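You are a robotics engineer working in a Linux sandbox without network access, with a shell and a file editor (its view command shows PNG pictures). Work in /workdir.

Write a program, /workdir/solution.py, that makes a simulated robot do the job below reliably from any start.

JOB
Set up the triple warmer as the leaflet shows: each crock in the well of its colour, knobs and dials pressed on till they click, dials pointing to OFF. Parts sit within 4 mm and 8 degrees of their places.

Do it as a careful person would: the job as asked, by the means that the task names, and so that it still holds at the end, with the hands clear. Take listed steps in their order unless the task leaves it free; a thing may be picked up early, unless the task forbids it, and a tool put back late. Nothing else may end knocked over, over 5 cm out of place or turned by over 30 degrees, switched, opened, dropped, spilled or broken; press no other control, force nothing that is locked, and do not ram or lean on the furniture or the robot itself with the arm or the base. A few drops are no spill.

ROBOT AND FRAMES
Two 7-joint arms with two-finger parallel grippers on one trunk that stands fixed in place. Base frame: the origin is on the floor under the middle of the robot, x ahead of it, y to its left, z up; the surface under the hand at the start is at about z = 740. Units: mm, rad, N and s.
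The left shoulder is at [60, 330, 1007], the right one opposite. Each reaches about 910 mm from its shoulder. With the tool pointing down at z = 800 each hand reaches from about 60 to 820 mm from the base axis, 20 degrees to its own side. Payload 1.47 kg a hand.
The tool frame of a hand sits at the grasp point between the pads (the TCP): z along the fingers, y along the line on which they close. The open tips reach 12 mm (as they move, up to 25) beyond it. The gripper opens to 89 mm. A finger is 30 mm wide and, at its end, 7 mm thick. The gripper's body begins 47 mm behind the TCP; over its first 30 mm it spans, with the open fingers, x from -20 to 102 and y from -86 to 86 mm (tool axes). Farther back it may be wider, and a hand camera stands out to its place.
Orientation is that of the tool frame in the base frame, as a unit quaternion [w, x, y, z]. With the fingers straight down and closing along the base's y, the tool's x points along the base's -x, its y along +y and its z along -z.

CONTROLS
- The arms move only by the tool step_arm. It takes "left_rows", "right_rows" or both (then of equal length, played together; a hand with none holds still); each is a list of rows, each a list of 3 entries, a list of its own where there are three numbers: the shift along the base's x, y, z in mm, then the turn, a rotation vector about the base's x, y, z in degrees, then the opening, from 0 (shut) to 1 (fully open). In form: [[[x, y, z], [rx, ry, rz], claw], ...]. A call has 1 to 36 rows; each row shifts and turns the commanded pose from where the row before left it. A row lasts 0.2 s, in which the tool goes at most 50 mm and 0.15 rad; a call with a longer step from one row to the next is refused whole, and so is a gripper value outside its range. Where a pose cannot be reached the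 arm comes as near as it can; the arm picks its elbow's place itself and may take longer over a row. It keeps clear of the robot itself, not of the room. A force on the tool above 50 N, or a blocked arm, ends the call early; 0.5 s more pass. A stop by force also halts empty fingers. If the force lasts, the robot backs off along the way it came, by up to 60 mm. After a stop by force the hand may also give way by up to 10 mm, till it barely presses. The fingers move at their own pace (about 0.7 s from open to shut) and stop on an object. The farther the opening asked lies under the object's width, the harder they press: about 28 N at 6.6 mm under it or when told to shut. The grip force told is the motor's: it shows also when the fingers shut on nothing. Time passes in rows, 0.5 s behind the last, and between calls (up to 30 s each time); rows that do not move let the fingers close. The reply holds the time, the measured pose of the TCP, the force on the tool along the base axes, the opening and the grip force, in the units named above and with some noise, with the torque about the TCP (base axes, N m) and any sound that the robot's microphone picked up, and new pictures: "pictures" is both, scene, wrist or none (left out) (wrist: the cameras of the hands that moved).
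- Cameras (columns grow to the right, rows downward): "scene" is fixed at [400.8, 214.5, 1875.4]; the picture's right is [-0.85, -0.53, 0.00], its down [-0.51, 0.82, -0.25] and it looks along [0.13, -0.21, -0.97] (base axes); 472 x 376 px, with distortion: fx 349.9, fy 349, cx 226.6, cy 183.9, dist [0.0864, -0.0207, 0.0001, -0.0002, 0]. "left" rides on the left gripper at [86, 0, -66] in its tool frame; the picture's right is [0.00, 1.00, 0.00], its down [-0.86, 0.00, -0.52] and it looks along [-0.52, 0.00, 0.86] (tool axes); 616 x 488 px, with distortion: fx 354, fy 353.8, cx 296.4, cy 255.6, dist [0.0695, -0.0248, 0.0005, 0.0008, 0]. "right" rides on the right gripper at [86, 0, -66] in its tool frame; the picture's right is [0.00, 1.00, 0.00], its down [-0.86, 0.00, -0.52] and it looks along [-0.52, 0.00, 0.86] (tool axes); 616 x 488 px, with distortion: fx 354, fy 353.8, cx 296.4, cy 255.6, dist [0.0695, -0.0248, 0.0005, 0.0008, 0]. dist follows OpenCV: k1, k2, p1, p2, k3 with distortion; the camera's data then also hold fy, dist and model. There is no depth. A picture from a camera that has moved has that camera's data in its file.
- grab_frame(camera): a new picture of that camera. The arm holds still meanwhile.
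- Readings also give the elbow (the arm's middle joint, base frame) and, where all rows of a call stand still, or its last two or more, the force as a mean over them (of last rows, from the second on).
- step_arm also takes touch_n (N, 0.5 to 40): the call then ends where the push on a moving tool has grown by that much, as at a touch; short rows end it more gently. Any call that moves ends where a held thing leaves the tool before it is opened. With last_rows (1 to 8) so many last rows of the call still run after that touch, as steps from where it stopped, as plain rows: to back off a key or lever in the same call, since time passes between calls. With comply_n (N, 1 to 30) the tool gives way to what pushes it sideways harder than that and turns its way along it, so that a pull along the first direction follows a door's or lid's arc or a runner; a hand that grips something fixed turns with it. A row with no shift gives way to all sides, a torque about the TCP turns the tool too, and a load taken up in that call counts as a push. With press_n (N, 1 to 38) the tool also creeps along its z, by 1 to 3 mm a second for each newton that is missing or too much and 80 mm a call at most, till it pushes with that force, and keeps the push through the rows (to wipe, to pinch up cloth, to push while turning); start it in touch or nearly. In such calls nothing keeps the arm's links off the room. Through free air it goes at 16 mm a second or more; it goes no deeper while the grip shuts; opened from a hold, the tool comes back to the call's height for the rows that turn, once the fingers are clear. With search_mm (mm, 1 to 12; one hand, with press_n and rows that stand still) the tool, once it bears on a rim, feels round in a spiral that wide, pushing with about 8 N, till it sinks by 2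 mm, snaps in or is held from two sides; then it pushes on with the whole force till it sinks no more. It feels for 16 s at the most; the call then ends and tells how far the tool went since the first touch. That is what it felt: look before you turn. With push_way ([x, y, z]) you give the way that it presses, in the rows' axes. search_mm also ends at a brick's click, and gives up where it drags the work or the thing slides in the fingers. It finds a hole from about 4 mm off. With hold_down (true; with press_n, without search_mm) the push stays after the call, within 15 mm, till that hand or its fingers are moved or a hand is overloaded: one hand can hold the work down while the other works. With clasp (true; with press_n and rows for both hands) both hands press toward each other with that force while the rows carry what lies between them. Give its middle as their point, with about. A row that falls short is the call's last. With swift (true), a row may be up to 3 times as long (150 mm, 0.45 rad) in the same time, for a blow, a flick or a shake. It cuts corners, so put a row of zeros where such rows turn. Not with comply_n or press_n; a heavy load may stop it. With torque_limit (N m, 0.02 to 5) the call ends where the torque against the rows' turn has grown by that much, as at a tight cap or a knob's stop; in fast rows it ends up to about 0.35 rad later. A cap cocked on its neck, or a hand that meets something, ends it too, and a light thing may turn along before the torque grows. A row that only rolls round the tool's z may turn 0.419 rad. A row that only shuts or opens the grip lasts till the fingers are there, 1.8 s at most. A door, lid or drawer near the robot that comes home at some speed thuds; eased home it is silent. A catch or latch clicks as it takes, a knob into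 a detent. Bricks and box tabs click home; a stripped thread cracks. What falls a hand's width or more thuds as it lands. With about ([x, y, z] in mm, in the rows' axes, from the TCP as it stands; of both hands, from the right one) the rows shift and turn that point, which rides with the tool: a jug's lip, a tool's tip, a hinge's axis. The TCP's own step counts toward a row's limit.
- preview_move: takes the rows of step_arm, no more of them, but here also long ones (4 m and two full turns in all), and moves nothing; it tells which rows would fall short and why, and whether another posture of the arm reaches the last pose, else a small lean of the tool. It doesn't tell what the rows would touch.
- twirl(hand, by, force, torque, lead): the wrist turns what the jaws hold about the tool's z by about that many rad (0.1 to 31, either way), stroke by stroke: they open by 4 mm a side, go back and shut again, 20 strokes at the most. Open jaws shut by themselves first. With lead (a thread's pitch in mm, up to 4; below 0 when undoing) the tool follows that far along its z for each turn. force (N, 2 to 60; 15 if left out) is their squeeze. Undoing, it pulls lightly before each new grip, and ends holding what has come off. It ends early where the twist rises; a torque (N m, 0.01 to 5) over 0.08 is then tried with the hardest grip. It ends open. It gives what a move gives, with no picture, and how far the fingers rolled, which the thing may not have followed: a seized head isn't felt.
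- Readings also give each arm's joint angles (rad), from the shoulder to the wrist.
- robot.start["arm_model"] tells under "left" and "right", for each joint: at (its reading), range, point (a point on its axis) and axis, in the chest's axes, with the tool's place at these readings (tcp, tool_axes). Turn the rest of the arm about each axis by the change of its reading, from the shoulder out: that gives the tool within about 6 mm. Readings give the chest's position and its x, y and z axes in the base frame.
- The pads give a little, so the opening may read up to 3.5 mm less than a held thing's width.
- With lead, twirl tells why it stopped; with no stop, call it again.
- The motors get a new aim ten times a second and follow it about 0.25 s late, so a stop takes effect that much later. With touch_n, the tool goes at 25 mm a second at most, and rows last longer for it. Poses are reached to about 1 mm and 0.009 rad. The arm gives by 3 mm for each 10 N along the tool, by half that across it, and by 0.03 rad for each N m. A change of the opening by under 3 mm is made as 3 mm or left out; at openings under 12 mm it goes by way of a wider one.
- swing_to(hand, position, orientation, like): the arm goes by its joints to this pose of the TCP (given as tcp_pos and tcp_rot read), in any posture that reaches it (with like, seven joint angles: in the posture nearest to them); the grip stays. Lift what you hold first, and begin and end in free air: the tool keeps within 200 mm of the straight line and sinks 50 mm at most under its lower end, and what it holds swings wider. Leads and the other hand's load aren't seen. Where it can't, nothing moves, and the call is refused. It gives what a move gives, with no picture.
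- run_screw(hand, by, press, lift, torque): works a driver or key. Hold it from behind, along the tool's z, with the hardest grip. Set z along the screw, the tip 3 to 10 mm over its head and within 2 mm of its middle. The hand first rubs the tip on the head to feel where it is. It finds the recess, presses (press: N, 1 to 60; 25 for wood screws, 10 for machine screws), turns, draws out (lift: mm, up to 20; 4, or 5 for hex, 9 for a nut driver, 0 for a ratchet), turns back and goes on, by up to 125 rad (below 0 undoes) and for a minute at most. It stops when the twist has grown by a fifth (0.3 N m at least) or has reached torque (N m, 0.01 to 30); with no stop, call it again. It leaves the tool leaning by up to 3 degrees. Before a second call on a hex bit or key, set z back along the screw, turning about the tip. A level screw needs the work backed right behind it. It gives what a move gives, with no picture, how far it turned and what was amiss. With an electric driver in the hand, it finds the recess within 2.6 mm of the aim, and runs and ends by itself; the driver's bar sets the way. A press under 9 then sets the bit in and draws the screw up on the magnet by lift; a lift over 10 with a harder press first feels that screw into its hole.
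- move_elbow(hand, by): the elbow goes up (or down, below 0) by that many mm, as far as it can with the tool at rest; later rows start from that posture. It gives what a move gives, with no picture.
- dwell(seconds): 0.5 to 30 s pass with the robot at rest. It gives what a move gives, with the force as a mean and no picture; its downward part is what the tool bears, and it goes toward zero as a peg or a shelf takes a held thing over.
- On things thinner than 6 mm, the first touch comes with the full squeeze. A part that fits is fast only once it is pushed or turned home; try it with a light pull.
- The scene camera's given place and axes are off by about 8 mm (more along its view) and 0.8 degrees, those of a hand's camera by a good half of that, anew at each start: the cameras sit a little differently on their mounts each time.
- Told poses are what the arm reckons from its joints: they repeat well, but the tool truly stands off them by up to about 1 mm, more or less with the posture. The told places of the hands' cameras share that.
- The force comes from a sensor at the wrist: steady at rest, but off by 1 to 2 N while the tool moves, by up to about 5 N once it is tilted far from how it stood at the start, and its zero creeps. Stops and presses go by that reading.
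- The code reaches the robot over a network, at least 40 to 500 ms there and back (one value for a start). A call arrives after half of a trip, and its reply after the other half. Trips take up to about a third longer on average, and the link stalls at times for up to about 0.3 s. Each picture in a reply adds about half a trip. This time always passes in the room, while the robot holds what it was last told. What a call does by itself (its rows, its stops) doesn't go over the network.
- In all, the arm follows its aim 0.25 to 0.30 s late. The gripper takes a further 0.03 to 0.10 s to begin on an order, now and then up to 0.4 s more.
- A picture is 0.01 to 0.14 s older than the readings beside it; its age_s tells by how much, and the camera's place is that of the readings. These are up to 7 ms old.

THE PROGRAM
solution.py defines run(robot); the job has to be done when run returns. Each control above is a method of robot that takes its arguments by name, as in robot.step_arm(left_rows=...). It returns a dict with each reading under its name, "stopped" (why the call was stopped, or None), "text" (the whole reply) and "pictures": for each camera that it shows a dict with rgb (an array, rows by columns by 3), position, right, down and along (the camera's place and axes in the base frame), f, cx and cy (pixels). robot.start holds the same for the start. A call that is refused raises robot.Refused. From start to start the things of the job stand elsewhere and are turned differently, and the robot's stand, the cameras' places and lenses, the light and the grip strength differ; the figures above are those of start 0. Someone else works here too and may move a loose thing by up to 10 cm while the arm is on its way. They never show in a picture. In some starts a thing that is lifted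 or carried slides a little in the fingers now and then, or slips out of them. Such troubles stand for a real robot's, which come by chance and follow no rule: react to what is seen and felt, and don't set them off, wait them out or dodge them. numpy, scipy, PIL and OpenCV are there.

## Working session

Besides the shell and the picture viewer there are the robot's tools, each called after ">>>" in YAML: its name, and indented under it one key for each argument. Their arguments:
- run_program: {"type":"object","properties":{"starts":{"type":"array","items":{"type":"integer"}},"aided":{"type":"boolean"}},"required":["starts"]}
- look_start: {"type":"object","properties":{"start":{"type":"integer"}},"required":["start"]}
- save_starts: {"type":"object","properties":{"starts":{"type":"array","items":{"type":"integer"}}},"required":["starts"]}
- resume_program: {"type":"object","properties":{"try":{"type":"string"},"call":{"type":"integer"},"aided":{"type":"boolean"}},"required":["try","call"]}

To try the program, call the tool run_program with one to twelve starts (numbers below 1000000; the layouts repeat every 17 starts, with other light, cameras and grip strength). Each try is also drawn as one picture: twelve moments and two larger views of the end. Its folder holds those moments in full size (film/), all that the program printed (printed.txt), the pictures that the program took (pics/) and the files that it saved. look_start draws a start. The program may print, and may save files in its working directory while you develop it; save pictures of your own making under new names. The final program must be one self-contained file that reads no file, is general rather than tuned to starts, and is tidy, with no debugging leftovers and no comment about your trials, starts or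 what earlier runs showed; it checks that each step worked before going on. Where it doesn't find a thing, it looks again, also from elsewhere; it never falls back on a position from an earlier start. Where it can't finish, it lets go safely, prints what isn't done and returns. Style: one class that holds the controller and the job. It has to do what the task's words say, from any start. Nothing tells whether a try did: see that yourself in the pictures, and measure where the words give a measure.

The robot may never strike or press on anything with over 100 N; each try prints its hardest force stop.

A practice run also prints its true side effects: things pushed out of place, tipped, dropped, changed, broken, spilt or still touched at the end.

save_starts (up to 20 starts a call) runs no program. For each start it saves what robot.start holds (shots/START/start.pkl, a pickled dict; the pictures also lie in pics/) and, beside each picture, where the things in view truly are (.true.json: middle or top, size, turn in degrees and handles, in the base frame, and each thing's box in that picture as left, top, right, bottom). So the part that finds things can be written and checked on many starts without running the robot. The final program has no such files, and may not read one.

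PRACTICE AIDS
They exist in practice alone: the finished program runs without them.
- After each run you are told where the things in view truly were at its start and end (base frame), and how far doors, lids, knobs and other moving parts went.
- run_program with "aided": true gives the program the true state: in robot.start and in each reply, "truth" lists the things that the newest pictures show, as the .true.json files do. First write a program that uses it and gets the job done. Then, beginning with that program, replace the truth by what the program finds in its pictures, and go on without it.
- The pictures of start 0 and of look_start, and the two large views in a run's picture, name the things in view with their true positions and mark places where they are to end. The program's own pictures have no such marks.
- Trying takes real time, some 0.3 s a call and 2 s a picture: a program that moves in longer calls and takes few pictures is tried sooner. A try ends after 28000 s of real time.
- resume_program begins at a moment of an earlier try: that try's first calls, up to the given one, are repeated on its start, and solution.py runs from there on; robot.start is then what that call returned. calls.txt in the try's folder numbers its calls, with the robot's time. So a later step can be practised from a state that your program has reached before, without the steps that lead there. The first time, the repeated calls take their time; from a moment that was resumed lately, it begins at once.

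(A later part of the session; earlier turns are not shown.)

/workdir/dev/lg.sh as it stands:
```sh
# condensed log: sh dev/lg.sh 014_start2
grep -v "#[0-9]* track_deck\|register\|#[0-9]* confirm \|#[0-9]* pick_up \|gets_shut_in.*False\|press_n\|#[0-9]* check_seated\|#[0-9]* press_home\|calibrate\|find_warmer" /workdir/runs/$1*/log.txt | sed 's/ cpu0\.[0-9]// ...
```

>>> run_program:
  starts: [82,83,84,87,88,89,90,91,92,94,95,96]
  aided: true

```text
start 82: the program ran to its end; ended at 986 s after 594 calls; force stops 0; side effects: none; picture: runs/029_start82/film.png
truly, at the start (base frame, mm): triple warmer middle [655.0, 42.0, 780.0], turned -90.0 degrees; small red crock middle [583.0, 319.0, 787.0], turned -88.0 degrees; small lid middle [538.0, -455.0, 760.0], turned -177.0 degrees; lid rest middle [485.0, 167.0, 792.0], turned -90.0 degrees; small cream crock middle [789.0, 392.0, 777.0], turned -6.0 degrees; small lid middle [660.0, -290.0, 764.0], turned -14.0 degrees; lid rest middle [485.0, 82.0, 792.0], turned -90.0 degrees; small green crock middle [471.0, 415.0, 787.0], turned -88.0 degrees; small lid middle [705.0, -405.0, 763.0], turned 97.0 degrees; lid rest middle [485.0, -3.0, 792.0], turned -90.0 degrees; spoon cup middle [413.0, 11.0, 771.0], turned -70.0 degrees; lid knob middle [424.0, -197.0, 754.0], turned -147.0 degrees; grey dial middle [689.0, 508.0, 749.0], turned -158.0 degrees; lid knob middle [488.0, -186.0, 753.0], turned 51.0 degrees; grey dial middle [784.0, 197.0, 749.0], turned 148.0 degrees; lid knob middle [858.0, -238.0, 754.0], turned -169.0 degrees
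truly, at the end (base frame, mm): triple warmer middle [655.0, 42.0, 780.0], turned -90.0 degrees; small red crock middle [666.0, 163.0, 799.0], turned 24.0 degrees; small lid middle [668.0, -79.0, 844.0], turned -52.0 degrees; lid rest middle [736.0, 162.0, 830.0], turned -90.0 degrees; small cream crock middle [667.0, 42.0, 799.0], turned -40.0 degrees; small lid middle [665.0, 163.0, 844.0], turned 88.0 degrees; lid rest middle [736.0, 42.0, 830.0], turned -90.0 degrees; small green crock middle [668.0, -78.0, 799.0], turned 54.0 degrees; small lid middle [666.0, 42.0, 844.0], turned -123.0 degrees; lid rest middle [736.0, -77.0, 830.0], turned -90.0 degrees; spoon cup middle [593.0, -18.0, 814.0], turned 10.0 degrees; lid knob middle [666.0, 42.0, 858.0], turned 81.0 degrees; grey dial middle [586.0, 162.0, 817.0], turned -92.0 degrees; lid knob middle [665.0, 163.0, 858.0], turned -176.0 degrees; grey dial middle [586.0, 42.0, 817.0], turned -90.0 degrees; lid knob middle [668.0, -79.0, 858.0], turned -13.0 degrees
The warmer is set up.

start 83: the program ran to its end; ended at 839 s after 543 calls; force stops 0; side effects: none; picture: runs/029_start83/film.png
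truly, at the start (base frame, mm): triple warmer middle [570.0, -54.0, 780.0], turned -90.0 degrees; small red crock middle [501.0, 215.0, 787.0], turned 160.0 degrees; small lid middle [337.0, -460.0, 764.0], turned 19.0 degrees; lid rest middle [405.0, 63.0, 792.0], turned -96.0 degrees; small cream crock middle [665.0, 353.0, 787.0], turned -108.0 degrees; small lid middle [451.0, -320.0, 764.0], turned 89.0 degrees; lid rest middle [396.0, -21.0, 792.0], turned -96.0 degrees; small green crock middle [358.0, 352.0, 787.0], turned -170.0 degrees; small lid middle [660.0, -325.0, 761.0], turned 85.0 degrees; lid rest middle [387.0, -106.0, 792.0], turned -96.0 degrees; spoon cup middle [332.0, -262.0, 763.0], turned 169.0 degrees; lid knob middle [373.0, -365.0, 763.0], turned -100.0 degrees; grey dial middle [385.0, 232.0, 759.0], turned 36.0 degrees; lid knob middle [298.0, -289.0, 754.0], turned -120.0 degrees; grey dial middle [455.0, 408.0, 749.0], turned 55.0 degrees; lid knob middle [568.0, -546.0, 753.0], turned -69.0 degrees
truly, at the end (base frame, mm): triple warmer middle [570.0, -54.0, 780.0], turned -90.0 degrees; small red crock middle [584.0, 67.0, 799.0], turned 29.0 degrees; small lid middle [580.0, -175.0, 844.0], turned 47.0 degrees; lid rest middle [652.0, 66.0, 830.0], turned -90.0 degrees; small cream crock middle [584.0, -54.0, 799.0], turned -110.0 degrees; small lid middle [583.0, -55.0, 844.0], turned 39.0 degrees; lid rest middle [651.0, -54.0, 830.0], turned -90.0 degrees; small green crock middle [581.0, -175.0, 799.0], turned -35.0 degrees; small lid middle [583.0, 67.0, 844.0], turned 136.0 degrees; lid rest middle [651.0, -174.0, 830.0], turned -90.0 degrees; spoon cup middle [507.0, -113.0, 814.0], turned -144.0 degrees; lid knob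 middle [583.0, -55.0, 858.0], turned 24.0 degrees; grey dial middle [500.0, -173.0, 817.0], turned -90.0 degrees; lid knob middle [583.0, 67.0, 858.0], turned 23.0 degrees; grey dial middle [502.0, 67.0, 817.0], turned -90.0 degrees; lid knob middle [580.0, -175.0, 858.0], turned 64.0 degrees
Setback: the lid slipped out of the fingers
The warmer is set up.

start 84: the program ran to its end; ended at 1082 s after 610 calls; force stops 0; side effects: none; picture: runs/029_start84/film.png
truly, at the start (base frame, mm): triple warmer middle [595.0, 38.0, 780.0], turned -91.0 degrees; small red crock middle [581.0, 315.0, 787.0], turned -88.0 degrees; small lid middle [426.0, -374.0, 764.0], turned -155.0 degrees; lid rest middle [435.0, 167.0, 792.0], turned -90.0 degrees; small cream crock middle [721.0, 407.0, 787.0], turned 149.0 degrees; small lid middle [580.0, -243.0, 764.0], turned -90.0 degrees; lid rest middle [435.0, 82.0, 792.0], turned -90.0 degrees; small green crock middle [455.0, 457.0, 787.0], turned -115.0 degrees; small lid middle [726.0, -414.0, 762.0], turned -161.0 degrees; lid rest middle [435.0, -3.0, 792.0], turned -90.0 degrees; spoon cup middle [372.0, 48.0, 771.0], turned -98.0 degrees; lid knob middle [737.0, -211.0, 763.0], turned -140.0 degrees; grey dial middle [594.0, 526.0, 749.0], turned 174.0 degrees; lid knob middle [622.0, -422.0, 753.0], turned 44.0 degrees; grey dial middle [438.0, 319.0, 759.0], turned -115.0 degrees; lid knob middle [743.0, -119.0, 753.0], turned -35.0 degrees
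truly, at the end (base frame, mm): triple warmer middle [595.0, 38.0, 780.0], turned -91.0 degrees; small red crock middle [610.0, 159.0, 799.0], turned 0.0 degrees; small lid middle [606.0, 37.0, 844.0], turned 2.0 degrees; lid rest middle [677.0, 157.0, 830.0], turned -90.0 degrees; small cream crock middle [607.0, 37.0, 799.0], turned 56.0 degrees; small lid middle [609.0, 158.0, 844.0], turned 25.0 degrees; lid rest middle [676.0, 37.0, 830.0], turned -91.0 degrees; small green crock middle [607.0, -83.0, 799.0], turned 22.0 degrees; small lid middle [606.0, -84.0, 844.0], turned 170.0 degrees; lid rest middle [675.0, -82.0, 830.0], turned -90.0 degrees; spoon cup middle [532.0, -22.0, 814.0], turned -178.0 degrees; lid knob middle [606.0, 37.0, 858.0], turned -109.0 degrees; grey dial middle [527.0, 159.0, 817.0], turned -90.0 degrees; lid knob middle [606.0, -84.0, 858.0], turned -123.0 degrees; grey dial middle [526.0, 39.0, 817.0], turned -91.0 degrees; lid knob middle [609.0, 158.0, 858.0], turned -22.0 degrees
Setback: the knob has moved
Setback: the knob isn't where it was
Setback: the cup slipped out of the fingers
The warmer is set up.

start 87: the program ran to its end; ended at 890 s after 579 calls; force stops 0; side effects: none; picture: runs/029_start87/film.png
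truly, at the start (base frame, mm): triple warmer middle [605.0, -58.0, 780.0], turned -90.0 degrees; small red crock middle [405.0, 210.0, 787.0], turned -66.0 degrees; small lid middle [383.0, -455.0, 764.0], turned 147.0 degrees; lid rest middle [435.0, 67.0, 792.0], turned -90.0 degrees; small cream crock middle [747.0, 342.0, 783.0], turned 12.0 degrees; small lid middle [534.0, -316.0, 764.0], turned 84.0 degrees; lid rest middle [435.0, -18.0, 792.0], turned -90.0 degrees; small green crock middle [428.0, 431.0, 783.0], turned 10.0 degrees; small lid middle [627.0, -545.0, 760.0], turned 123.0 degrees; lid rest middle [435.0, -103.0, 792.0], turned -90.0 degrees; spoon cup middle [422.0, -283.0, 766.0], turned -180.0 degrees; lid knob middle [391.0, -301.0, 763.0], turned 91.0 degrees; grey dial middle [500.0, 341.0, 759.0], turned -104.0 degrees; lid knob middle [752.0, -436.0, 753.0], turned -101.0 degrees; grey dial middle [678.0, 433.0, 756.0], turned 51.0 degrees; lid knob middle [701.0, -353.0, 763.0], turned 176.0 degrees
truly, at the end (base frame, mm): triple warmer middle [605.0, -58.0, 780.0], turned -90.0 degrees; small red crock middle [617.0, 62.0, 799.0], turned 166.0 degrees; small lid middle [617.0, -56.0, 844.0], turned -63.0 degrees; lid rest middle [686.0, 63.0, 830.0], turned -91.0 degrees; small cream crock middle [618.0, -57.0, 799.0], turned -29.0 degrees; small lid middle [617.0, 62.0, 844.0], turned 28.0 degrees; lid rest middle [686.0, -58.0, 830.0], turned -90.0 degrees; small green crock middle [617.0, -178.0, 799.0], turned -123.0 degrees; small lid middle [616.0, -179.0, 844.0], turned 44.0 degrees; lid rest middle [686.0, -178.0, 830.0], turned -91.0 degrees; spoon cup middle [543.0, -118.0, 814.0], turned 113.0 degrees; lid knob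 middle [617.0, -56.0, 858.0], turned 9.0 degrees; grey dial middle [536.0, -58.0, 817.0], turned -92.0 degrees; lid knob middle [616.0, -179.0, 858.0], turned 0.0 degrees; grey dial middle [536.0, 62.0, 817.0], turned -89.0 degrees; lid knob middle [617.0, 62.0, 858.0], turned 139.0 degrees
The warmer is set up.

start 88: the program ran to its end; ended at 1014 s after 622 calls; force stops 0; side effects: none; picture: runs/029_start88/film.png
truly, at the start (base frame, mm): triple warmer middle [503.0, -109.0, 780.0], turned -90.0 degrees; small red crock middle [314.0, 148.0, 787.0], turned -137.0 degrees; small lid middle [314.0, -456.0, 764.0], turned -178.0 degrees; lid rest middle [311.0, 9.0, 792.0], turned -88.0 degrees; small cream crock middle [588.0, 233.0, 787.0], turned 94.0 degrees; small lid middle [457.0, -387.0, 764.0], turned -90.0 degrees; lid rest middle [315.0, -76.0, 792.0], turned -88.0 degrees; small green crock middle [348.0, 375.0, 783.0], turned 14.0 degrees; small lid middle [650.0, -469.0, 760.0], turned 77.0 degrees; lid rest middle [319.0, -161.0, 792.0], turned -88.0 degrees; spoon cup middle [267.0, -344.0, 771.0], turned -92.0 degrees; lid knob middle [266.0, -549.0, 753.0], turned 166.0 degrees; grey dial middle [523.0, 373.0, 749.0], turned -42.0 degrees; lid knob middle [447.0, -612.0, 753.0], turned -95.0 degrees; grey dial middle [596.0, 370.0, 749.0], turned -28.0 degrees; lid knob middle [545.0, -516.0, 763.0], turned -23.0 degrees
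truly, at the end (base frame, mm): triple warmer middle [503.0, -109.0, 780.0], turned -90.0 degrees; small red crock middle [516.0, 10.0, 799.0], turned -149.0 degrees; small lid middle [516.0, -229.0, 844.0], turned -91.0 degrees; lid rest middle [584.0, 11.0, 830.0], turned -90.0 degrees; small cream crock middle [517.0, -108.0, 799.0], turned -170.0 degrees; small lid middle [515.0, 9.0, 844.0], turned -10.0 degrees; lid rest middle [582.0, -108.0, 831.0], turned -90.0 degrees; small green crock middle [517.0, -229.0, 799.0], turned -129.0 degrees; small lid middle [516.0, -107.0, 844.0], turned 13.0 degrees; lid rest middle [585.0, -229.0, 830.0], turned -90.0 degrees; spoon cup middle [442.0, -168.0, 814.0], turned -20.0 degrees; lid knob middle [516.0, -229.0, 858.0], turned -65.0 degrees; grey dial middle [434.0, -109.0, 817.0], turned -90.0 degrees; lid knob middle [516.0, -107.0, 858.0], turned -167.0 degrees; grey dial middle [434.0, 11.0, 817.0], turned -89.0 degrees; lid knob middle [515.0, 9.0, 858.0], turned 165.0 degrees
Setback: the fingers didn't close on the lid as they should
Setback: the lid isn't where it was
Setback: the knob isn't where it was
The warmer is set up.

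start 89: the program ran to its end; ended at 927 s after 532 calls; force stops 0; side effects: none; picture: runs/029_start89/film.png
truly, at the start (base frame, mm): triple warmer middle [655.0, 92.0, 780.0], turned -90.0 degrees; small red crock middle [605.0, 377.0, 787.0], turned -90.0 degrees; small lid middle [545.0, -368.0, 764.0], turned -85.0 degrees; lid rest middle [468.0, 214.0, 792.0], turned -89.0 degrees; small cream crock middle [786.0, 477.0, 785.0], turned -28.0 degrees; small lid middle [615.0, -175.0, 764.0], turned -160.0 degrees; lid rest middle [469.0, 129.0, 792.0], turned -89.0 degrees; small green crock middle [501.0, 571.0, 783.0], turned 27.0 degrees; small lid middle [745.0, -285.0, 764.0], turned -3.0 degrees; lid rest middle [470.0, 44.0, 792.0], turned -89.0 degrees; spoon cup middle [454.0, -268.0, 781.0], turned -115.0 degrees; lid knob middle [474.0, -159.0, 763.0], turned 142.0 degrees; grey dial middle [650.0, 572.0, 749.0], turned 4.0 degrees; lid knob middle [420.0, -379.0, 753.0], turned 156.0 degrees; grey dial middle [758.0, 350.0, 759.0], turned 143.0 degrees; lid knob middle [789.0, -24.0, 753.0], turned 2.0 degrees
truly, at the end (base frame, mm): triple warmer middle [655.0, 92.0, 780.0], turned -90.0 degrees; small red crock middle [667.0, 213.0, 799.0], turned -86.0 degrees; small lid middle [669.0, -29.0, 844.0], turned -138.0 degrees; lid rest middle [736.0, 211.0, 830.0], turned -89.0 degrees; small cream crock middle [667.0, 92.0, 799.0], turned 19.0 degrees; small lid middle [666.0, 212.0, 844.0], turned -53.0 degrees; lid rest middle [736.0, 92.0, 830.0], turned -90.0 degrees; small green crock middle [669.0, -28.0, 799.0], turned -102.0 degrees; small lid middle [666.0, 92.0, 844.0], turned 82.0 degrees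; lid rest middle [736.0, -28.0, 830.0], turned -90.0 degrees; spoon cup middle [593.0, 31.0, 814.0], turned 154.0 degrees; lid knob middle [666.0, 212.0, 858.0], turned -27.0 degrees; grey dial middle [586.0, 212.0, 817.0], turned -91.0 degrees; lid knob middle [669.0, -29.0, 858.0], turned -69.0 degrees; grey dial middle [586.0, 92.0, 817.0], turned -90.0 degrees; lid knob middle [666.0, 92.0, 858.0], turned 155.0 degrees
The warmer is set up.

start 90: the program ran to its end; ended at 2108 s after 1605 calls; force stops 0; side effects: none; picture: runs/029_start90/film.png
truly, at the start (base frame, mm): triple warmer middle [605.0, 92.0, 780.0], turned -90.0 degrees; small red crock middle [609.0, 373.0, 787.0], turned 159.0 degrees; small lid middle [425.0, -317.0, 764.0], turned 169.0 degrees; lid rest middle [420.0, 217.0, 792.0], turned -90.0 degrees; small cream crock middle [642.0, 599.0, 783.0], turned 162.0 degrees; small lid middle [588.0, -240.0, 764.0], turned 80.0 degrees; lid rest middle [420.0, 132.0, 792.0], turned -90.0 degrees; small green crock middle [455.0, 557.0, 787.0], turned 74.0 degrees; small lid middle [682.0, -365.0, 762.0], turned 89.0 degrees; lid rest middle [420.0, 47.0, 792.0], turned -90.0 degrees; spoon cup middle [386.0, -22.0, 781.0], turned -14.0 degrees; lid knob middle [596.0, -397.0, 753.0], turned -61.0 degrees; grey dial middle [401.0, 381.0, 759.0], turned 117.0 degrees; lid knob middle [451.0, -98.0, 755.0], turned -138.0 degrees; grey dial middle [718.0, 328.0, 755.0], turned 171.0 degrees; lid knob middle [682.0, -203.0, 763.0], turned -87.0 degrees
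truly, at the end (base frame, mm): triple warmer middle [605.0, 92.0, 780.0], turned -90.0 degrees; small red crock middle [617.0, 211.0, 799.0], turned 157.0 degrees; small lid middle [618.0, 90.0, 844.0], turned 83.0 degrees; lid rest middle [686.0, 213.0, 830.0], turned -90.0 degrees; small cream crock middle [618.0, 91.0, 799.0], turned 89.0 degrees; small lid middle [615.0, 210.0, 844.0], turned 44.0 degrees; lid rest middle [686.0, 92.0, 830.0], turned -90.0 degrees; small green crock middle [617.0, -29.0, 799.0], turned -105.0 degrees; small lid middle [686.0, -370.0, 761.0], turned 91.0 degrees; lid rest middle [686.0, -27.0, 830.0], turned -90.0 degrees; spoon cup middle [542.0, 32.0, 814.0], turned 115.0 degrees; lid knob middle [618.0, 90.0, 858.0], turned -106.0 degrees; grey dial middle [536.0, 92.0, 817.0], turned -89.0 degrees; lid knob middle [615.0, 210.0, 858.0], turned 23.0 degrees; grey dial middle [536.0, -28.0, 817.0], turned -89.0 degrees; lid knob middle [683.0, -207.0, 763.0], turned -90.0 degrees
Setback: the green lid doesn't go in
Setback: the green lid doesn't go in
Setback: the green lid doesn't go in
Setback: the green lid doesn't go in
Setback: the green lid doesn't go in
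Setback: the green lid doesn't go in
Setback: the lid slipped out of the fingers
Setback: the green lid doesn't go in
Setback: the green lid doesn't go in
Setback: the green lid doesn't go in
Setback: the red knob doesn't go in
Setback: the red knob doesn't go in
Setback: the red knob doesn't go in
Setback: the red knob doesn't go in
Not done: green lid, green knob

start 91: the program ran to its end; ended at 1008 s after 583 calls; force stops 0; side effects: none; picture: runs/029_start91/film.png
truly, at the start (base frame, mm): triple warmer middle [664.0, -4.0, 780.0], turned -94.0 degrees; small red crock middle [774.0, 309.0, 784.0], turned 100.0 degrees; small lid middle [530.0, -512.0, 754.0], turned -29.0 degrees; lid rest middle [491.0, 114.0, 792.0], turned -91.0 degrees; small cream crock middle [702.0, 507.0, 783.0], turned -23.0 degrees; small lid middle [493.0, -297.0, 764.0], turned 24.0 degrees; lid rest middle [490.0, 29.0, 792.0], turned -91.0 degrees; small green crock middle [480.0, 404.0, 787.0], turned -90.0 degrees; small lid middle [760.0, -447.0, 763.0], turned 13.0 degrees; lid rest middle [489.0, -56.0, 792.0], turned -91.0 degrees; spoon cup middle [397.0, -204.0, 756.0], turned -35.0 degrees; lid knob middle [784.0, -327.0, 753.0], turned 60.0 degrees; grey dial middle [449.0, 233.0, 757.0], turned -149.0 degrees; lid knob middle [666.0, -296.0, 763.0], turned 92.0 degrees; grey dial middle [498.0, 491.0, 749.0], turned -118.0 degrees; lid knob middle [752.0, -257.0, 763.0], turned -82.0 degrees
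truly, at the end (base frame, mm): triple warmer middle [664.0, -4.0, 780.0], turned -94.0 degrees; small red crock middle [683.0, 116.0, 799.0], turned 136.0 degrees; small lid middle [668.0, -124.0, 844.0], turned -147.0 degrees; lid rest middle [752.0, 112.0, 830.0], turned -94.0 degrees; small cream crock middle [677.0, -5.0, 799.0], turned -130.0 degrees; small lid middle [683.0, 115.0, 844.0], turned 154.0 degrees; lid rest middle [745.0, -9.0, 830.0], turned -93.0 degrees; small green crock middle [669.0, -124.0, 799.0], turned 1.0 degrees; small lid middle [677.0, -6.0, 844.0], turned 83.0 degrees; lid rest middle [737.0, -129.0, 830.0], turned -94.0 degrees; spoon cup middle [598.0, -60.0, 814.0], turned 72.0 degrees; lid knob middle [668.0, -124.0, 858.0], turned 74.0 degrees; grey dial middle [587.0, -119.0, 817.0], turned -93.0 degrees; lid knob middle [677.0, -6.0, 858.0], turned 39.0 degrees; grey dial middle [603.0, 121.0, 817.0], turned -94.0 degrees; lid knob middle [683.0, 115.0, 858.0], turned -98.0 degrees
The warmer is set up.

start 92: the program ran to its end; ended at 998 s after 566 calls; force stops 0; side effects: none; picture: runs/029_start92/film.png
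truly, at the start (base frame, mm): triple warmer middle [608.0, -103.0, 780.0], turned -90.0 degrees; small red crock middle [555.0, 177.0, 787.0], turned -90.0 degrees; small lid middle [432.0, -531.0, 764.0], turned -72.0 degrees; lid rest middle [435.0, 17.0, 792.0], turned -90.0 degrees; small cream crock middle [699.0, 282.0, 787.0], turned 134.0 degrees; small lid middle [503.0, -380.0, 764.0], turned -86.0 degrees; lid rest middle [435.0, -68.0, 792.0], turned -90.0 degrees; small green crock middle [447.0, 376.0, 783.0], turned 114.0 degrees; small lid middle [621.0, -382.0, 764.0], turned -99.0 degrees; lid rest middle [435.0, -153.0, 792.0], turned -90.0 degrees; spoon cup middle [538.0, -523.0, 781.0], turned -43.0 degrees; lid knob middle [574.0, -636.0, 753.0], turned 141.0 degrees; grey dial middle [557.0, 380.0, 749.0], turned -3.0 degrees; lid knob middle [366.0, -331.0, 753.0], turned 57.0 degrees; grey dial middle [566.0, 330.0, 759.0], turned -111.0 degrees; lid knob middle [642.0, -595.0, 753.0], turned -17.0 degrees
truly, at the end (base frame, mm): triple warmer middle [608.0, -103.0, 780.0], turned -91.0 degrees; small red crock middle [622.0, 17.0, 799.0], turned 41.0 degrees; small lid middle [618.0, -224.0, 844.0], turned -94.0 degrees; lid rest middle [690.0, 16.0, 830.0], turned -91.0 degrees; small cream crock middle [619.0, -104.0, 799.0], turned 94.0 degrees; small lid middle [618.0, -104.0, 844.0], turned -148.0 degrees; lid rest middle [689.0, -105.0, 830.0], turned -91.0 degrees; small green crock middle [619.0, -224.0, 799.0], turned 4.0 degrees; small lid middle [621.0, 16.0, 844.0], turned 21.0 degrees; lid rest middle [688.0, -224.0, 830.0], turned -90.0 degrees; spoon cup middle [546.0, -162.0, 814.0], turned 70.0 degrees; lid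 knob middle [618.0, -224.0, 858.0], turned 175.0 degrees; grey dial middle [540.0, 17.0, 817.0], turned -92.0 degrees; lid knob middle [621.0, 16.0, 858.0], turned -151.0 degrees; grey dial middle [539.0, -103.0, 817.0], turned -89.0 degrees; lid knob middle [618.0, -104.0, 858.0], turned 8.0 degrees
The warmer is set up.

start 94: the program ran to its end; ended at 1110 s after 649 calls; force stops 0; side effects: none; picture: runs/029_start94/film.png
truly, at the start (base frame, mm): triple warmer middle [605.0, -90.0, 780.0], turned -89.0 degrees; small red crock middle [555.0, 177.0, 787.0], turned -90.0 degrees; small lid middle [416.0, -559.0, 763.0], turned -62.0 degrees; lid rest middle [435.0, 17.0, 792.0], turned -90.0 degrees; small cream crock middle [692.0, 310.0, 787.0], turned 60.0 degrees; small lid middle [578.0, -383.0, 764.0], turned -161.0 degrees; lid rest middle [435.0, -68.0, 792.0], turned -90.0 degrees; small green crock middle [407.0, 324.0, 787.0], turned 68.0 degrees; small lid middle [611.0, -612.0, 754.0], turned 116.0 degrees; lid rest middle [435.0, -153.0, 792.0], turned -90.0 degrees; spoon cup middle [398.0, -315.0, 771.0], turned 39.0 degrees; lid knob middle [408.0, -380.0, 763.0], turned 28.0 degrees; grey dial middle [374.0, 173.0, 754.0], turned 59.0 degrees; lid knob middle [488.0, -408.0, 763.0], turned -159.0 degrees; grey dial middle [568.0, 323.0, 759.0], turned -3.0 degrees; lid knob middle [741.0, -334.0, 753.0], turned 63.0 degrees
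truly, at the end (base frame, mm): triple warmer middle [605.0, -90.0, 780.0], turned -89.0 degrees; small red crock middle [615.0, 30.0, 799.0], turned 23.0 degrees; small lid middle [617.0, -91.0, 844.0], turned 45.0 degrees; lid rest middle [684.0, 31.0, 830.0], turned -89.0 degrees; small cream crock middle [618.0, -90.0, 799.0], turned 27.0 degrees; small lid middle [614.0, 28.0, 844.0], turned 157.0 degrees; lid rest middle [686.0, -89.0, 830.0], turned -89.0 degrees; small green crock middle [622.0, -211.0, 799.0], turned -67.0 degrees; small lid middle [621.0, -211.0, 844.0], turned 33.0 degrees; lid rest middle [689.0, -208.0, 830.0], turned -89.0 degrees; spoon cup middle [544.0, -151.0, 814.0], turned 96.0 degrees; lid knob middle [621.0, -211.0, 858.0], turned -49.0 degrees; grey dial middle [539.0, -212.0, 817.0], turned -89.0 degrees; lid knob middle [617.0, -91.0, 858.0], turned 155.0 degrees; grey dial middle [533.0, 28.0, 817.0], turned -90.0 degrees; lid knob middle [614.0, 28.0, 858.0], turned 101.0 degrees
Setback: the fingers didn't close on the dial as they should
Setback: the dial isn't where it was
The warmer is set up.

start 95: the program ran to its end; ended at 1061 s after 588 calls; force stops 0; side effects: none; picture: runs/029_start95/film.png
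truly, at the start (base frame, mm): triple warmer middle [619.0, 46.0, 780.0], turned -88.0 degrees; small red crock middle [535.0, 319.0, 787.0], turned -89.0 degrees; small lid middle [405.0, -287.0, 764.0], turned 140.0 degrees; lid rest middle [435.0, 167.0, 792.0], turned -90.0 degrees; small cream crock middle [663.0, 503.0, 785.0], turned 32.0 degrees; small lid middle [555.0, -242.0, 764.0], turned -90.0 degrees; lid rest middle [435.0, 82.0, 792.0], turned -90.0 degrees; small green crock middle [381.0, 355.0, 787.0], turned -142.0 degrees; small lid middle [760.0, -336.0, 759.0], turned -43.0 degrees; lid rest middle [435.0, -3.0, 792.0], turned -90.0 degrees; spoon cup middle [459.0, -183.0, 767.0], turned -178.0 degrees; lid knob middle [651.0, -380.0, 763.0], turned 150.0 degrees; grey dial middle [445.0, 245.0, 756.0], turned -164.0 degrees; lid knob middle [596.0, -422.0, 753.0], turned -79.0 degrees; grey dial middle [639.0, 336.0, 759.0], turned -166.0 degrees; lid knob middle [706.0, -215.0, 763.0], turned 30.0 degrees
truly, at the end (base frame, mm): triple warmer middle [619.0, 46.0, 780.0], turned -88.0 degrees; small red crock middle [628.0, 166.0, 799.0], turned 1.0 degrees; small lid middle [631.0, 45.0, 844.0], turned -13.0 degrees; lid rest middle [697.0, 168.0, 830.0], turned -88.0 degrees; small cream crock middle [632.0, 45.0, 799.0], turned -47.0 degrees; small lid middle [627.0, 166.0, 844.0], turned 14.0 degrees; lid rest middle [700.0, 48.0, 830.0], turned -88.0 degrees; small green crock middle [636.0, -73.0, 799.0], turned 7.0 degrees; small lid middle [635.0, -74.0, 844.0], turned 33.0 degrees; lid rest middle [704.0, -73.0, 830.0], turned -88.0 degrees; spoon cup middle [558.0, -16.0, 814.0], turned 147.0 degrees; lid knob middle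 [631.0, 45.0, 858.0], turned -106.0 degrees; grey dial middle [553.0, -76.0, 817.0], turned -89.0 degrees; lid knob middle [635.0, -74.0, 858.0], turned 122.0 degrees; lid knob middle [627.0, 166.0, 858.0], turned -2.0 degrees; grey dial middle [546.0, 163.0, 817.0], turned -89.0 degrees
Setback: the cup isn't where it was
The warmer is set up.

start 96: the program ran to its end; ended at 845 s after 562 calls; force stops 0; side effects: none; picture: runs/029_start96/film.png
truly, at the start (base frame, mm): triple warmer middle [605.0, 42.0, 780.0], turned -90.0 degrees; small red crock middle [395.0, 469.0, 787.0], turned 124.0 degrees; small lid middle [450.0, -438.0, 760.0], turned 73.0 degrees; lid rest middle [435.0, 167.0, 792.0], turned -90.0 degrees; small cream crock middle [654.0, 470.0, 787.0], turned 9.0 degrees; small lid middle [582.0, -251.0, 764.0], turned 116.0 degrees; lid rest middle [435.0, 82.0, 792.0], turned -90.0 degrees; small green crock middle [385.0, 306.0, 787.0], turned -151.0 degrees; small lid middle [655.0, -412.0, 763.0], turned 126.0 degrees; lid rest middle [435.0, -3.0, 792.0], turned -90.0 degrees; spoon cup middle [363.0, 28.0, 771.0], turned 24.0 degrees; lid knob middle [540.0, -341.0, 763.0], turned -103.0 degrees; grey dial middle [541.0, 530.0, 749.0], turned 62.0 degrees; lid knob middle [365.0, -163.0, 754.0], turned -50.0 degrees; grey dial middle [738.0, 199.0, 749.0], turned -25.0 degrees; lid knob middle [746.0, -308.0, 753.0], turned 134.0 degrees
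truly, at the end (base frame, mm): triple warmer middle [605.0, 42.0, 780.0], turned -90.0 degrees; small red crock middle [617.0, 162.0, 799.0], turned -171.0 degrees; small lid middle [616.0, -79.0, 844.0], turned 153.0 degrees; lid rest middle [687.0, 162.0, 830.0], turned -90.0 degrees; small cream crock middle [618.0, 43.0, 799.0], turned -35.0 degrees; small lid middle [616.0, 162.0, 844.0], turned 65.0 degrees; lid rest middle [687.0, 42.0, 830.0], turned -90.0 degrees; small green crock middle [617.0, -79.0, 799.0], turned 9.0 degrees; small lid middle [618.0, 42.0, 844.0], turned -115.0 degrees; lid rest middle [686.0, -78.0, 830.0], turned -90.0 degrees; spoon cup middle [543.0, -19.0, 814.0], turned 20.0 degrees; lid knob middle [616.0, -79.0, 858.0], turned -165.0 degrees; grey dial middle [536.0, 162.0, 817.0], turned -90.0 degrees; lid knob middle [616.0, 162.0, 858.0], turned -28.0 degrees; grey dial middle [536.0, -78.0, 817.0], turned -89.0 degrees; lid knob middle [618.0, 42.0, 858.0], turned 171.0 degrees
Setback: the rest has moved
The warmer is set up.
```

```bash
cd /workdir; python dev/an.py 029 420; grep -n "green crock\|green lid" runs/029_start90/log.txt | head -8 | cut -c1-230
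```

```text
029_start82 #68 relay(dial t0 c2.9); #111 cream-rest:2taps; #446 relay(knob t80 c2.5); #503 relay(knob t75 c6.5); #524 relay(knob t76 c2.3); cpu83
029_start83 !pick_up the lid slipped out of the fingers; #374 comb(lid); #504 relay(cup t76 c3.8); cpu78
029_start84 #92 relay(dial t0 c1.2); #111 green-rest:2taps; !confirm the knob has moved; !pick_up the knob has moved; #520 comb(knob); !pick_up the cup slipped out of the fingers; #581 comb(cup); cpu92
029_start87 #87 cream-rest:2taps; #145 relay(dial t34 c1.7); #233 relay(dial t32 c3.3); #466 cream-knob:2taps; #539 relay(cup t90 c2.5); REFUSED; cpu84
029_start88 !pick_up the fingers didn't close on the lid as they should; #376 comb(lid); #408 red-knob:3taps; #454 relay(knob t176 c3.9); #484 comb(knob); #496 relay(knob t76 c2.0); #516 cream-knob:2taps; cpu102; #587 cup:5taps
029_start89 #64 relay(knob t0 c3.5); #280 cream-crock:cost4.5; #280 cream-crock:2taps; #475 green-knob:2taps; cpu69
029_start90 #138 relay(dial t26 c1.9); WRONG #235 dial [703.2 391.8 757.1] t0 [707.0, 392.0, 759.0] 0; WRONG #294 crock [638.3 598.4 780.5] t7 [642.0, 599.0, 783.0] 8; #390 green-lid:15taps; #472 green-lid:15taps; #553 green-lid:15taps; #634 green-lid:15taps; #715 green-lid:15taps; #796 green-lid:15taps; !pick_up the lid slipped out of the fingers; #895 comb(lid); #905 green-lid:15taps; #986 green-lid:15taps; #1068 green-lid:15t
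029_start91 #135 relay(dial t38 c1.4); #218 relay(dial t0 cNone); #222 relay(crock t0 c0.7); #242 relay(dial t0 c3.3); #539 relay(cup t90 c5.2); REFUSED; REFUSED; cpu92
029_start92 #136 relay(dial t35 c1.5); #469 relay(knob t175 c3.8); #489 relay(knob t78 c2.3); #508 green-knob:2taps; cpu79
029_start94 #65 green-rest:3taps; #121 red-rest:2taps; !pick_up the fingers didn't close on the dial as they should; #177 comb(dial); #189 relay(dial t19 c0.8); #466 red-knob:2taps; #508 cream-knob:2taps; #548 green-knob:2taps; cpu80; #587 cup:12taps
029_start95 #86 cream-rest:3taps; #144 relay(dial t31 c1.3); #520 comb(cup); #538 comb(cup); #550 relay(cup t89 c2.4); cpu104
029_start96 WRONG #67 dial [733.9 199.1 747.4] t0 [738.0, 199.0, 749.0] 0; #67 relay(dial t0 c1.3); WRONG #140 rest [433.2 161.3 787. ] t3 [435.0, 167.0, 792.0] 0; #110 cream-rest:2taps; !confirm the rest has moved; !pick_up the rest has moved; #148 red-rest:2taps; #426 relay(knob t78 c2.1); cpu68
121:428 #269 plan_seating crock<452.7 555.8 749.8 t0.0 h-1> green crock -> move(left c0.2 lean0 w16 sp14 pick<490.1 533.5 830.1 t180.0 h59> put<577.0 -5.8 841.2 t180.0 h-120>)  cpu0.2
131:458 #287 check_seated green crock -> True  cpu0.1
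182:615 #390 plan_seating lid<682.3 -362.5 748.5 t10.4 h0> green lid -> move(right c0.6 lean10 w13 sp14 pick<682.6 -366.8 790.3 t179.6 h-83> put<608.6 -26.5 867.7 t170.0 h-31>)  cpu0.1
222:706 #472 plan_seating lid<682.2 -362.9 747.6 t10.6 h0> green lid -> move(right c0.6 lean10 w13 sp14 pick<682.3 -367.4 789.4 t178.8 h-78> put<608.1 -28.6 865.0 t170.0 h-30>)  cpu0.1
274:797 #553 plan_seating lid<681.8 -362.1 748.4 t10.7 h0> green lid -> move(right c0.6 lean10 w13 sp14 pick<682.6 -366.7 790.2 t178.8 h-89> put<608.8 -29.1 864.6 t170.1 h-30>)  cpu0.1
327:890 #634 plan_seating lid<681.7 -362.2 747.8 t10.5 h1> green lid -> move(right c0.6 lean10 w13 sp14 pick<681.8 -366.7 789.7 t178.8 h-78> put<608.1 -28.5 864.1 t170.0 h-30>)  cpu0.1
380:981 #715 plan_seating lid<682.0 -361.7 747.9 t10.4 h1> green lid -> move(right c0.6 lean10 w13 sp14 pick<682.3 -366.0 789.8 t179.4 h-81> put<608.6 -29.3 864.6 t170.0 h-30>)  cpu0.1
433:1077 #796 plan_seating lid<682.9 -362.7 747.7 t10.2 h1> green lid -> move(right c0.6 lean10 w13 sp14 pick<683.5 -366.9 789.5 t179.7 h-84> put<608.6 -29.1 864.6 t170.1 h-30>)  cpu0.1
```

```bash
cd /workdir && n=$(grep -n "plan_seating lid.*green lid" runs/029_start90/log.txt | head -1 | cut -d: -f1); sed -n "$((n-1)),$((n+22))p" runs/029_start90/log.txt | cut -c1-190 | sed 's/stopped in row/row/; s/(right hand): the force on the tool change//'
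```

```text
615 #390 locate lid<682.3 -362.5 748.5 t10.4 h0> -> True  cpu0.5
615 #390 plan_seating lid<682.3 -362.5 748.5 t10.4 h0> green lid -> move(right c0.6 lean10 w13 sp14 pick<682.6 -366.8 790.3 t179.6 h-83> put<608.6 -26.5 867.7 t170.0 h-31>)  cpu0.1
618 #393 confirm lid<681.0 -362.7 748.5 t10.3 h0> view111 ->   cpu0.0
625 #397 pick_up lid<681.0 -362.7 748.5 t10.3 h0> move(right c0.6 lean10 w13 sp14 pick<682.6 -366.8 790.3 t179.6 h-83> put<608.6 -26.5 867.7 t170.0 h-31>) ->   cpu0.1
630 #401 see_load view112 ->  held [ -3.7  -0.2 -41.8] lean 11.1 roll -0.2 spin 82.9 cpu0.0
630 #401 track_deck view112 ->  <599.4 91.8 802.7 t0.0 h0> 0.39 cpu0.0
632 #403 see_load view113 ->  held [ -3.9  -0.3 -41.5] lean 11.7 roll -0.4 spin 82.9 cpu0.0
632 #403 track_deck view113 ->  <599.0 91.3 803.1 t0.0 h0> 0.39 cpu0.0
   #406 step_arm {'touch_n': 4} <609.8 -26.6 877.1 t168.1 h-31> F [ 0.4  0.5 -0.1] op 13.2 row 4 d 
637 #409 see_load view114 ->  held [ -5.2  -1.2 -43.2] lean 11.7 roll -0.1 spin 82.9 cpu0.0
637 #409 track_deck view114 ->  <599.0 91.1 802.7 t0.0 h0> 0.40 cpu0.0
639 #411 see_load view115 ->  held [ -5.5  -1.3 -43. ] lean 11.4 roll -0.1 spin 82.9 cpu0.0
639 #411 track_deck view115 ->  <598.2 91.2 802.3 t0.0 h0> 0.41 cpu0.0
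   #414 step_arm {'touch_n': 4} <610.7 -27.3 877.0 t168.6 h-31> F [ 0.6  0.7 -0.6] op 13.2 row 3 d 
   #417 step_arm {'touch_n': 4} <609.0 -26.9 877.2 t168.5 h-31> F [0.7 0.2 0. ] op 13.2 row 3 d 
   #420 step_arm {'touch_n': 4} <610.4 -26.6 877.0 t168.5 h-31> F [ 0.4 -0.2 -0.2] op 13.2 row 3 d 
   #423 step_arm {'touch_n': 4} <610.1 -27.8 877.1 t168.5 h-31> F [0.3 0.1 0.2] op 13.2 row 3 d 
   #426 step_arm {'touch_n': 4} <610.7 -25.6 877.0 t168.7 h-32> F [ 1.1  0.6 -0.5] op 12.8 row 3 d 
   #429 step_arm {'touch_n': 4} <611.2 -27.6 877.0 t168.5 h-32> F [0.6 0.1 0. ] op 12.8 row 3 d 
   #432 step_arm {'touch_n': 4} <612.2 -27.1 871.6 t168.6 h-32> F [ 0.9  0.3 -1.1] op 12.8 row 5 d 
661 #435 see_load view116 ->  held [ -4.1  -1.1 -41.5] lean 12.7 roll -0.2 spin 82.9 cpu0.0
661 #435 track_deck view116 ->  <597.5 91.1 801.2 t0.0 h0> 0.40 cpu0.0
663 #437 see_load view117 ->  held [ -4.2  -1.  -41.3] lean 12.6 roll -0.1 spin 83.0 cpu0.0
663 #437 track_deck view117 ->  <596.6 90.9 801.2 t0.0 h0> 0.38 cpu0.0
```

```bash
cd /workdir && grep "calibrate_camera" runs/029_start90/log.txt | cut -c1-220; grep track_deck runs/029_start90/log.txt | awk '{printf "%s(%s %s %s) ", $2,$6,$7,$8}' | sed 's/<//g' | cut -c1-2600; echo; for r in runs/02[69]_*; do grep track_deck $r/log.txt | awk -v r=$r '{z=$8; if(NR==1||z<lo)lo=z; if(z>hi)hi=z} END{printf "%s %s-%s; ", substr(r,15),lo,hi}'; done
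```

```text
36 #20 calibrate_camera left ->  <601.6 93.1 806.8 t0.0 h-0>{'left': array([-1.9, -4.7, -3.4,  0. , -0.1, -0.1])} cpu2.4
80 #47 calibrate_camera right ->  <603.7 93.0 807.3 t0.0 h0>{'left': array([-1.9, -4.7, -3.4,  0. , -0.1, -0.1]), 'right': array([ 1. ,  4.2,  8.2, -0.6,  0.3, -0.4])} cpu2.6
#80(603.9 91.8 807.8) #82(603.1 92.0 806.3) #88(603.9 92.3 808.1) #102(601.9 93.5 807.4) #104(602.0 93.2 806.8) #110(602.1 93.3 808.0) #124(602.1 93.0 808.0) #126(602.9 93.4 809.0) #132(602.1 92.7 807.7) #169(603.2 93.7 806.1) #171(603.2 93.5 806.1) #177(602.9 93.6 806.3) #180(602.9 93.9 806.4) #186(602.6 93.5 806.7) #192(603.1 94.0 807.1) #205(602.7 93.0 806.5) #207(602.7 92.8 806.6) #213(602.1 93.1 806.7) #216(602.4 93.0 806.4) #223(602.5 93.2 806.2) #229(602.0 93.0 806.9) #246(601.9 92.7 806.1) #248(601.7 92.2 807.1) #254(601.8 92.6 806.8) #257(601.8 92.4 806.9) #264(602.0 92.4 806.9) #279(602.3 94.1 806.5) #281(602.6 93.6 806.6) #287(602.5 93.3 805.7) #305(602.2 93.3 806.9) #307(601.9 92.7 807.7) #313(601.9 93.2 807.9) #327(601.0 91.5 807.4) #329(601.1 92.5 806.8) #335(601.4 92.2 807.4) #353(601.4 93.0 806.6) #355(601.2 92.5 806.9) #361(601.1 92.8 806.7) #376(602.4 93.3 806.6) #378(601.5 94.0 806.1) #384(599.9 91.6 803.8) #401(599.4 91.8 802.7) #403(599.0 91.3 803.1) #409(599.0 91.1 802.7) #411(598.2 91.2 802.3) #435(597.5 91.1 801.2) #437(596.6 90.9 801.2) #482(596.6 91.1 800.0) #484(596.7 90.8 801.2) #490(597.0 91.0 800.8) #492(596.5 91.3 800.8) #516(596.9 91.3 801.0) #518(597.0 90.8 801.0) #563(596.8 90.8 799.6) #565(596.1 90.7 800.8) #571(596.7 91.0 800.7) #573(596.5 90.9 801.2) #597(596.9 90.8 800.8) #599(596.0 91.0 800.4) #644(596.5 90.9 799.6) #646(596.5 90.8 800.9) #652(596.7 91.1 801.0) #654(597.0 90.8 801.5) #678(597.1 90.9 801.3) #680(597.1 90.1 801.2)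 #725(597.0 91.1 799.9) #727(596.5 90.7 801.2) #733(596.9 91.0 800.8) #735(596.5 90.6 800.8) #759(596.9 91.2 800.9) #761(597.2 90.8 801.3) #807(596.7 91.1 800.1) #809(596.6 90.9 800.3) #815(596.5 91.0 800.4) #817(597.5 90.7 800.9) #841(597.0 90.8 800.9) #843(597.2 90.5 801.0) #915(596.9 90.8 799.8) #917(596.8 91.0 801.5) #923(597.3 90.7 801.1) #925(597.1 90.8 801.1) #949(597.4 91.4 801.4) #951(597.2 90.6 801.4) #997(596.7 91.1 800.0) #999(595.9 90.7 800.5) #1005(596.4 90.9 800.7) #1007(596.8 91.0 800.9) #1031(597.5 90.9 801.9) #1033(596.5 90.8 800.6) #1079(596.4 91.0 799.7) #1081(596.9 90.9 801.2) #1087(596.9 90.8 800.7) #1089(596.7 90.6 801.1) #1113(597.6 90.8 801.4) #1115(597.4 90.7 801.5) #1203(596.3 93.6 803.6) #1205(599.2 93.9 803.9) #1211(599.6 93.4 802.8) #1213(600.3 93.6 801.1) #1237(599.5 93.6 799.4) #1239(599.6 93.8 800.1) #1285(598.8 94.0 799.4) #1287(599.5 94.1 800.4) #1293(599.5 94.3 800.1) #1295(599.4 94.2 800.2) #1319(599.2 94.1 799.6) #1321(599.5 94.4 800.4) #1367(599.2 94.3 799.1) #1369(599.6 94.5 800.4) #1375(599.3 94.3 800.1) #1377(599.1 94.3 799.9) #1401(598.3 94.5 799.3) 

68 805.7-809.0; 69 806.3-808.6; 70 806.3-809.3; 72 807.6-809.5; 74 805.5-807.9; 75 804.5-809.2; 76 806.8-809.0; 77 807.2-809.3; 78 806.1-809.3; 79 807.6-809.2; 80 807.3-809.3; 81 806.1-808.0; 82 807.1-809.4; 83 807.1-808.8; 84 806.7-809.2; 87 806.2-809.4; 88 806.5-809.6; 89 806.3-809.4; 90 799.1-809.0; 91 805.7-808.8; 92 806.6-810.0; 94 806.7-810.9; 95 806.2-809.4; 96 806.1-809.4; 
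```

```bash
cd /workdir && cat dev/ld.py | cut -c1-260; grep -n "^def fit\b" -A32 src/b_vision.py; grep -n "^def fit(" -B14 src/b_vision.py | head -20
```

```text
import sys,pickle,glob,time
for f in sorted(glob.glob('/workdir/src/*.py')): exec(compile(open(f).read(),f,'exec'))
np.set_printoptions(suppress=True,linewidth=200,precision=2)
def load(f,tags=None,cal=True):
    d=pickle.load(open(f if f.endswith('.pkl') else '/workdir/runs/%s/survey.pkl'%f,'rb')); vs=[]
    for l in d['log']:
        if tags and l['tag'] not in tags: continue
        v=make_view(l['pic'],l['hand'],l['tool'],l['opening'],d['mount'][l['hand']] if cal else None); v.tag=l['tag']; v.truth=l.get('truth'); v.raw=l['pic']['rgb']; vs.append(v)
    return d,vs
def sheet(ims,cols,out='dev/a.jpg'):
    h=max(i.shape[0] for i in ims); w=max(i.shape[1] for i in ims)
    ims=[cv2.copyMakeBorder(np.ascontiguousarray(i),0,h-i.shape[0],0,w-i.shape[1],0) for i in ims]
    while len(ims)%cols: ims.append(ims[0]*0)
    cv2.imwrite('/workdir/'+out,np.vstack([np.hstack(ims[i:i+cols]) for i in range(0,len(ims),cols)])[:,:,::-1],[1,92])
def truth_pose(t):
    k=t['name'].split()[-1]; S=SHAPES[k]
    return shift(*t['centre'])@turn('z',t['yaw']+90*(k=='rest'))@shift(z=-S.height/2)
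def crop(v,pose,S,n=260,curves=None,screens=(),gamma=.7,size=None):
    m=spot(pose,z=S.height/2); c=project(v,m); h=(size or np.hypot(S.height/2,S.radius)*1.15)*354/np.linalg.norm(v.eye[:3,3]-m)+4
    M=np.array([[-2*h/n,0,c[0]+h],[0,-2*h/n,c[1]+h]]); raw=getattr(v,'raw',None)
    im=np.uint8(255*(cv2.warpAffine(raw if raw is not None else np.uint8(v.rgb),M,(n,n),flags=cv2.INTER_CUBIC|cv2.WARP_INVERSE_MAP)/255.)**gamma)
    p=project(v,carry(pose,seen_outline(S.outline,pose,v,screens)[0])); p=(c+h-p)*n/2/h
    for x,y in p: cv2.circle(im,(int(x*16),int(y*16)),12,(0,255,0),-1,cv2.LINE_AA,4)
    return im
def lv(run,n):
    d=pickle.load(open(glob.glob('/workdir/runs/%s*/v/%03d.pkl'%(run,n))[0],'rb')); p=dict(d['pic']); p['rgb']=cv2.imdecode(p['rgb'],1)
    v=make_view(p,d['hand'],d['tool'],d['opening'],d['mount']); v.raw=p['rgb']; v.d=d; v.n=n; return v
def lab(im,t):
    im=np.ascontiguousarray(im).copy(); cv2.putText(im,str(t),(4,16),0,.55,(255,255,0),2); return im
def fake(n=1):
    s=pickle.load(open('/workdir/shots/%d/start.pkl'%n,'rb')); return WarmerSetup(Record(start=s,Refused=RuntimeError))
def state(v):
    w=fake(); d=v.d; w.deck=d['deck']; w.parts=[Record(kind=k,pose=p,lost_at=l,colour=None,places=[],tries=0) for k,p,l in d['parts']]
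    fl=d['floors']; w.floors=[TABLE]+[(p,BOARD_SOLID if abs(spot(inverse(w.deck)@p)[1])<150 else MAT_SOLID) for p in fl[1:]]
    if len(d['fixtures'])==3: w.fixtures=list(zip(d['fixtures'],(WALL_SOLID,SILL_SOLID,LEAFLET_SOLID)))
    w.board=next((p for p,s in w.floors if s is BOARD_SOLID),None); w.ridges=[(w.board @ shift(x, y), RIDGE_SOLID) for x in (-6.5, 6.5) for y in HOLDERS if w.board is not None]
    w.lens[v.hand]=v; w.mount[v.hand]=d['mount']
    return w
def over(v,w=None):
    im=v.raw.copy(); w=w or state(v)
    for q in w.parts:
        if q.lost_at is None:
            for x,y in project(v,carry(q.pose,seen_outline(SHAPES[q.kind].outline,q.pose,v,w.screens(q))[0])): cv2.circle(im,(int(x*16),int(y*16)),10,(0,255,0),-1,cv2.LINE_AA,4)
    return lab(im,v.n)
def truth_of(v,kind,near):
    ts=[t for t in v.d['truth'] if t['name'].split()[-1]==kind]
    return min(ts,key=lambda t:np.linalg.norm(np.array(t['centre'])-near),default=None)
def with_load(v):
    w=state(v); k,p,s=v.d['load']; part=min([q for q in w.parts if q.kind==k],key=lambda q:0 if v.d.get('held') is None else q is not w.parts[v.d['held']])
    if v.d.get('held') is None: part=Record(kind=k,pose=v.tool@p,lost_at=None); w.parts=[q for q in w.parts if q.kind!=k or np.linalg.norm(spot(q.pose)-spot(part.pose))>45]+[part]
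    w.load=Record(part=part,pose=p.copy(),site=s,hand=v.hand,taken=p.copy()); return w
def metas(run):
    for f in sorted(glob.glob('/workdir/runs/%s*/v/*.pkl'%run)):
        d=pickle.load(open(f,'rb')); yield f.split('/')[-3],int(f[-7:-4]),d
def restore(run,call):
    w=fake(); d=pickle.load(open(glob.glob('runs/%s*/s/%04d.pkl'%(run,call))[0],'rb'))
    S=dict(mat=MAT_SOLID, board=BOARD_SOLID, holder=RIDGE_SOLID, leaf=LEAFLET_SOLID, wall=WALL_SOLID, sill=SILL_SOLID, table=TABLE[1])
    for k in ('floors','fixtures','ridges'): d[k]=[(p,S[n]) for p,n in d.get(k,[])]
    vars(w).update(d); return w
107:def fit(outline, frame, views, slack, screens=(), rounds=((8, 6, 4), (3, 2, 2))):
108-    """Moves a frame until the outline that it carries lies on the pictures' edges.
109-
110-    outline(eye) gives points and tangents as seen from an eye, all in the frame.
111-    slack is how far each of the frame's six twists is expected to be off.
112-    """
113-    stiffness, step = np.diag(1 / np.square(slack, dtype=float)), np.zeros(6)
114-    for reaches in rounds:
115-        curves = [seen_outline(outline, frame @ twist(step), view, screens) for view in views]
116-        for reach in reaches:
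117-            current = frame @ twist(step)
118-            rates, misses, weights = [np.zeros((0, 6))], [[]], [[]]
119-            for view, curve in zip(views, curves):
120-                if len(curve[0]):
121-                    points, tangents = placed(current, curve)
122-                    found, normals, weight = find_edges(view, points, tangents, reach)
123-                    rates.append(pixel_rates(view, points, normals, current))
124-                    misses.append(np.sum((found - project(view, points)) * normals, 1))
125-                    weights.append(weight)
126-            step += robust_step(np.vstack(rates), np.hstack(misses), np.hstack(weights), reach, stiffness, step)
127-    return frame @ twist(step)
128-
129-
130-def robust_step(rates, misses, weights, reach, stiffness, so_far):
131-    step = np.zeros(len(so_far))
132-    for scale in reach * np.array([1.0, 0.5, 0.3, 0.25]):
133-        trust = weights / (1 + ((misses - rates @ step) / scale) ** 2) ** 2
134-        step = np.linalg.solve(rates.T * trust @ rates + stiffness, rates.T * trust @ misses - stiffness @ so_far)
135-    return step
136-
137-
138-def placed(frame, curve):
139-    return carry(frame, curve[0]), curve[1] @ frame[:3, :3].T
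93-    before, peak, after = (slopes[rows, best + k] for k in (-1, 0, 1))
94-    exact = offsets[best] + np.clip(0.25 * (after - before) / (2 * peak - before - after + 1e-9), -0.25, 0.25)
95-    found = pixels + exact[:, None] * normals
96-    weights = shown * peaks.any(1) * peak ** 2 / (peak ** 2 + view.faint ** 2) * (sample(view.free, found) > 0.99)
97-    return found, normals, weights
98-
99-
100-def pixel_rates(view, points, normals, frame):
101-    """How far the points move across their contour in the picture for each twist of their frame."""
102-    nudged = project(view, points[:, None] + 0.1 * np.eye(3)) - project(view, points)[:, None]
103-    rates = np.einsum("nij,nj->ni", nudged, normals) / 0.1
104-    return np.c_[rates @ frame[:3, :3], np.radians(np.cross(points - frame[:3, 3], rates)) @ frame[:3, :3]]
105-
106-
107:def fit(outline, frame, views, slack, screens=(), rounds=((8, 6, 4), (3, 2, 2))):
```

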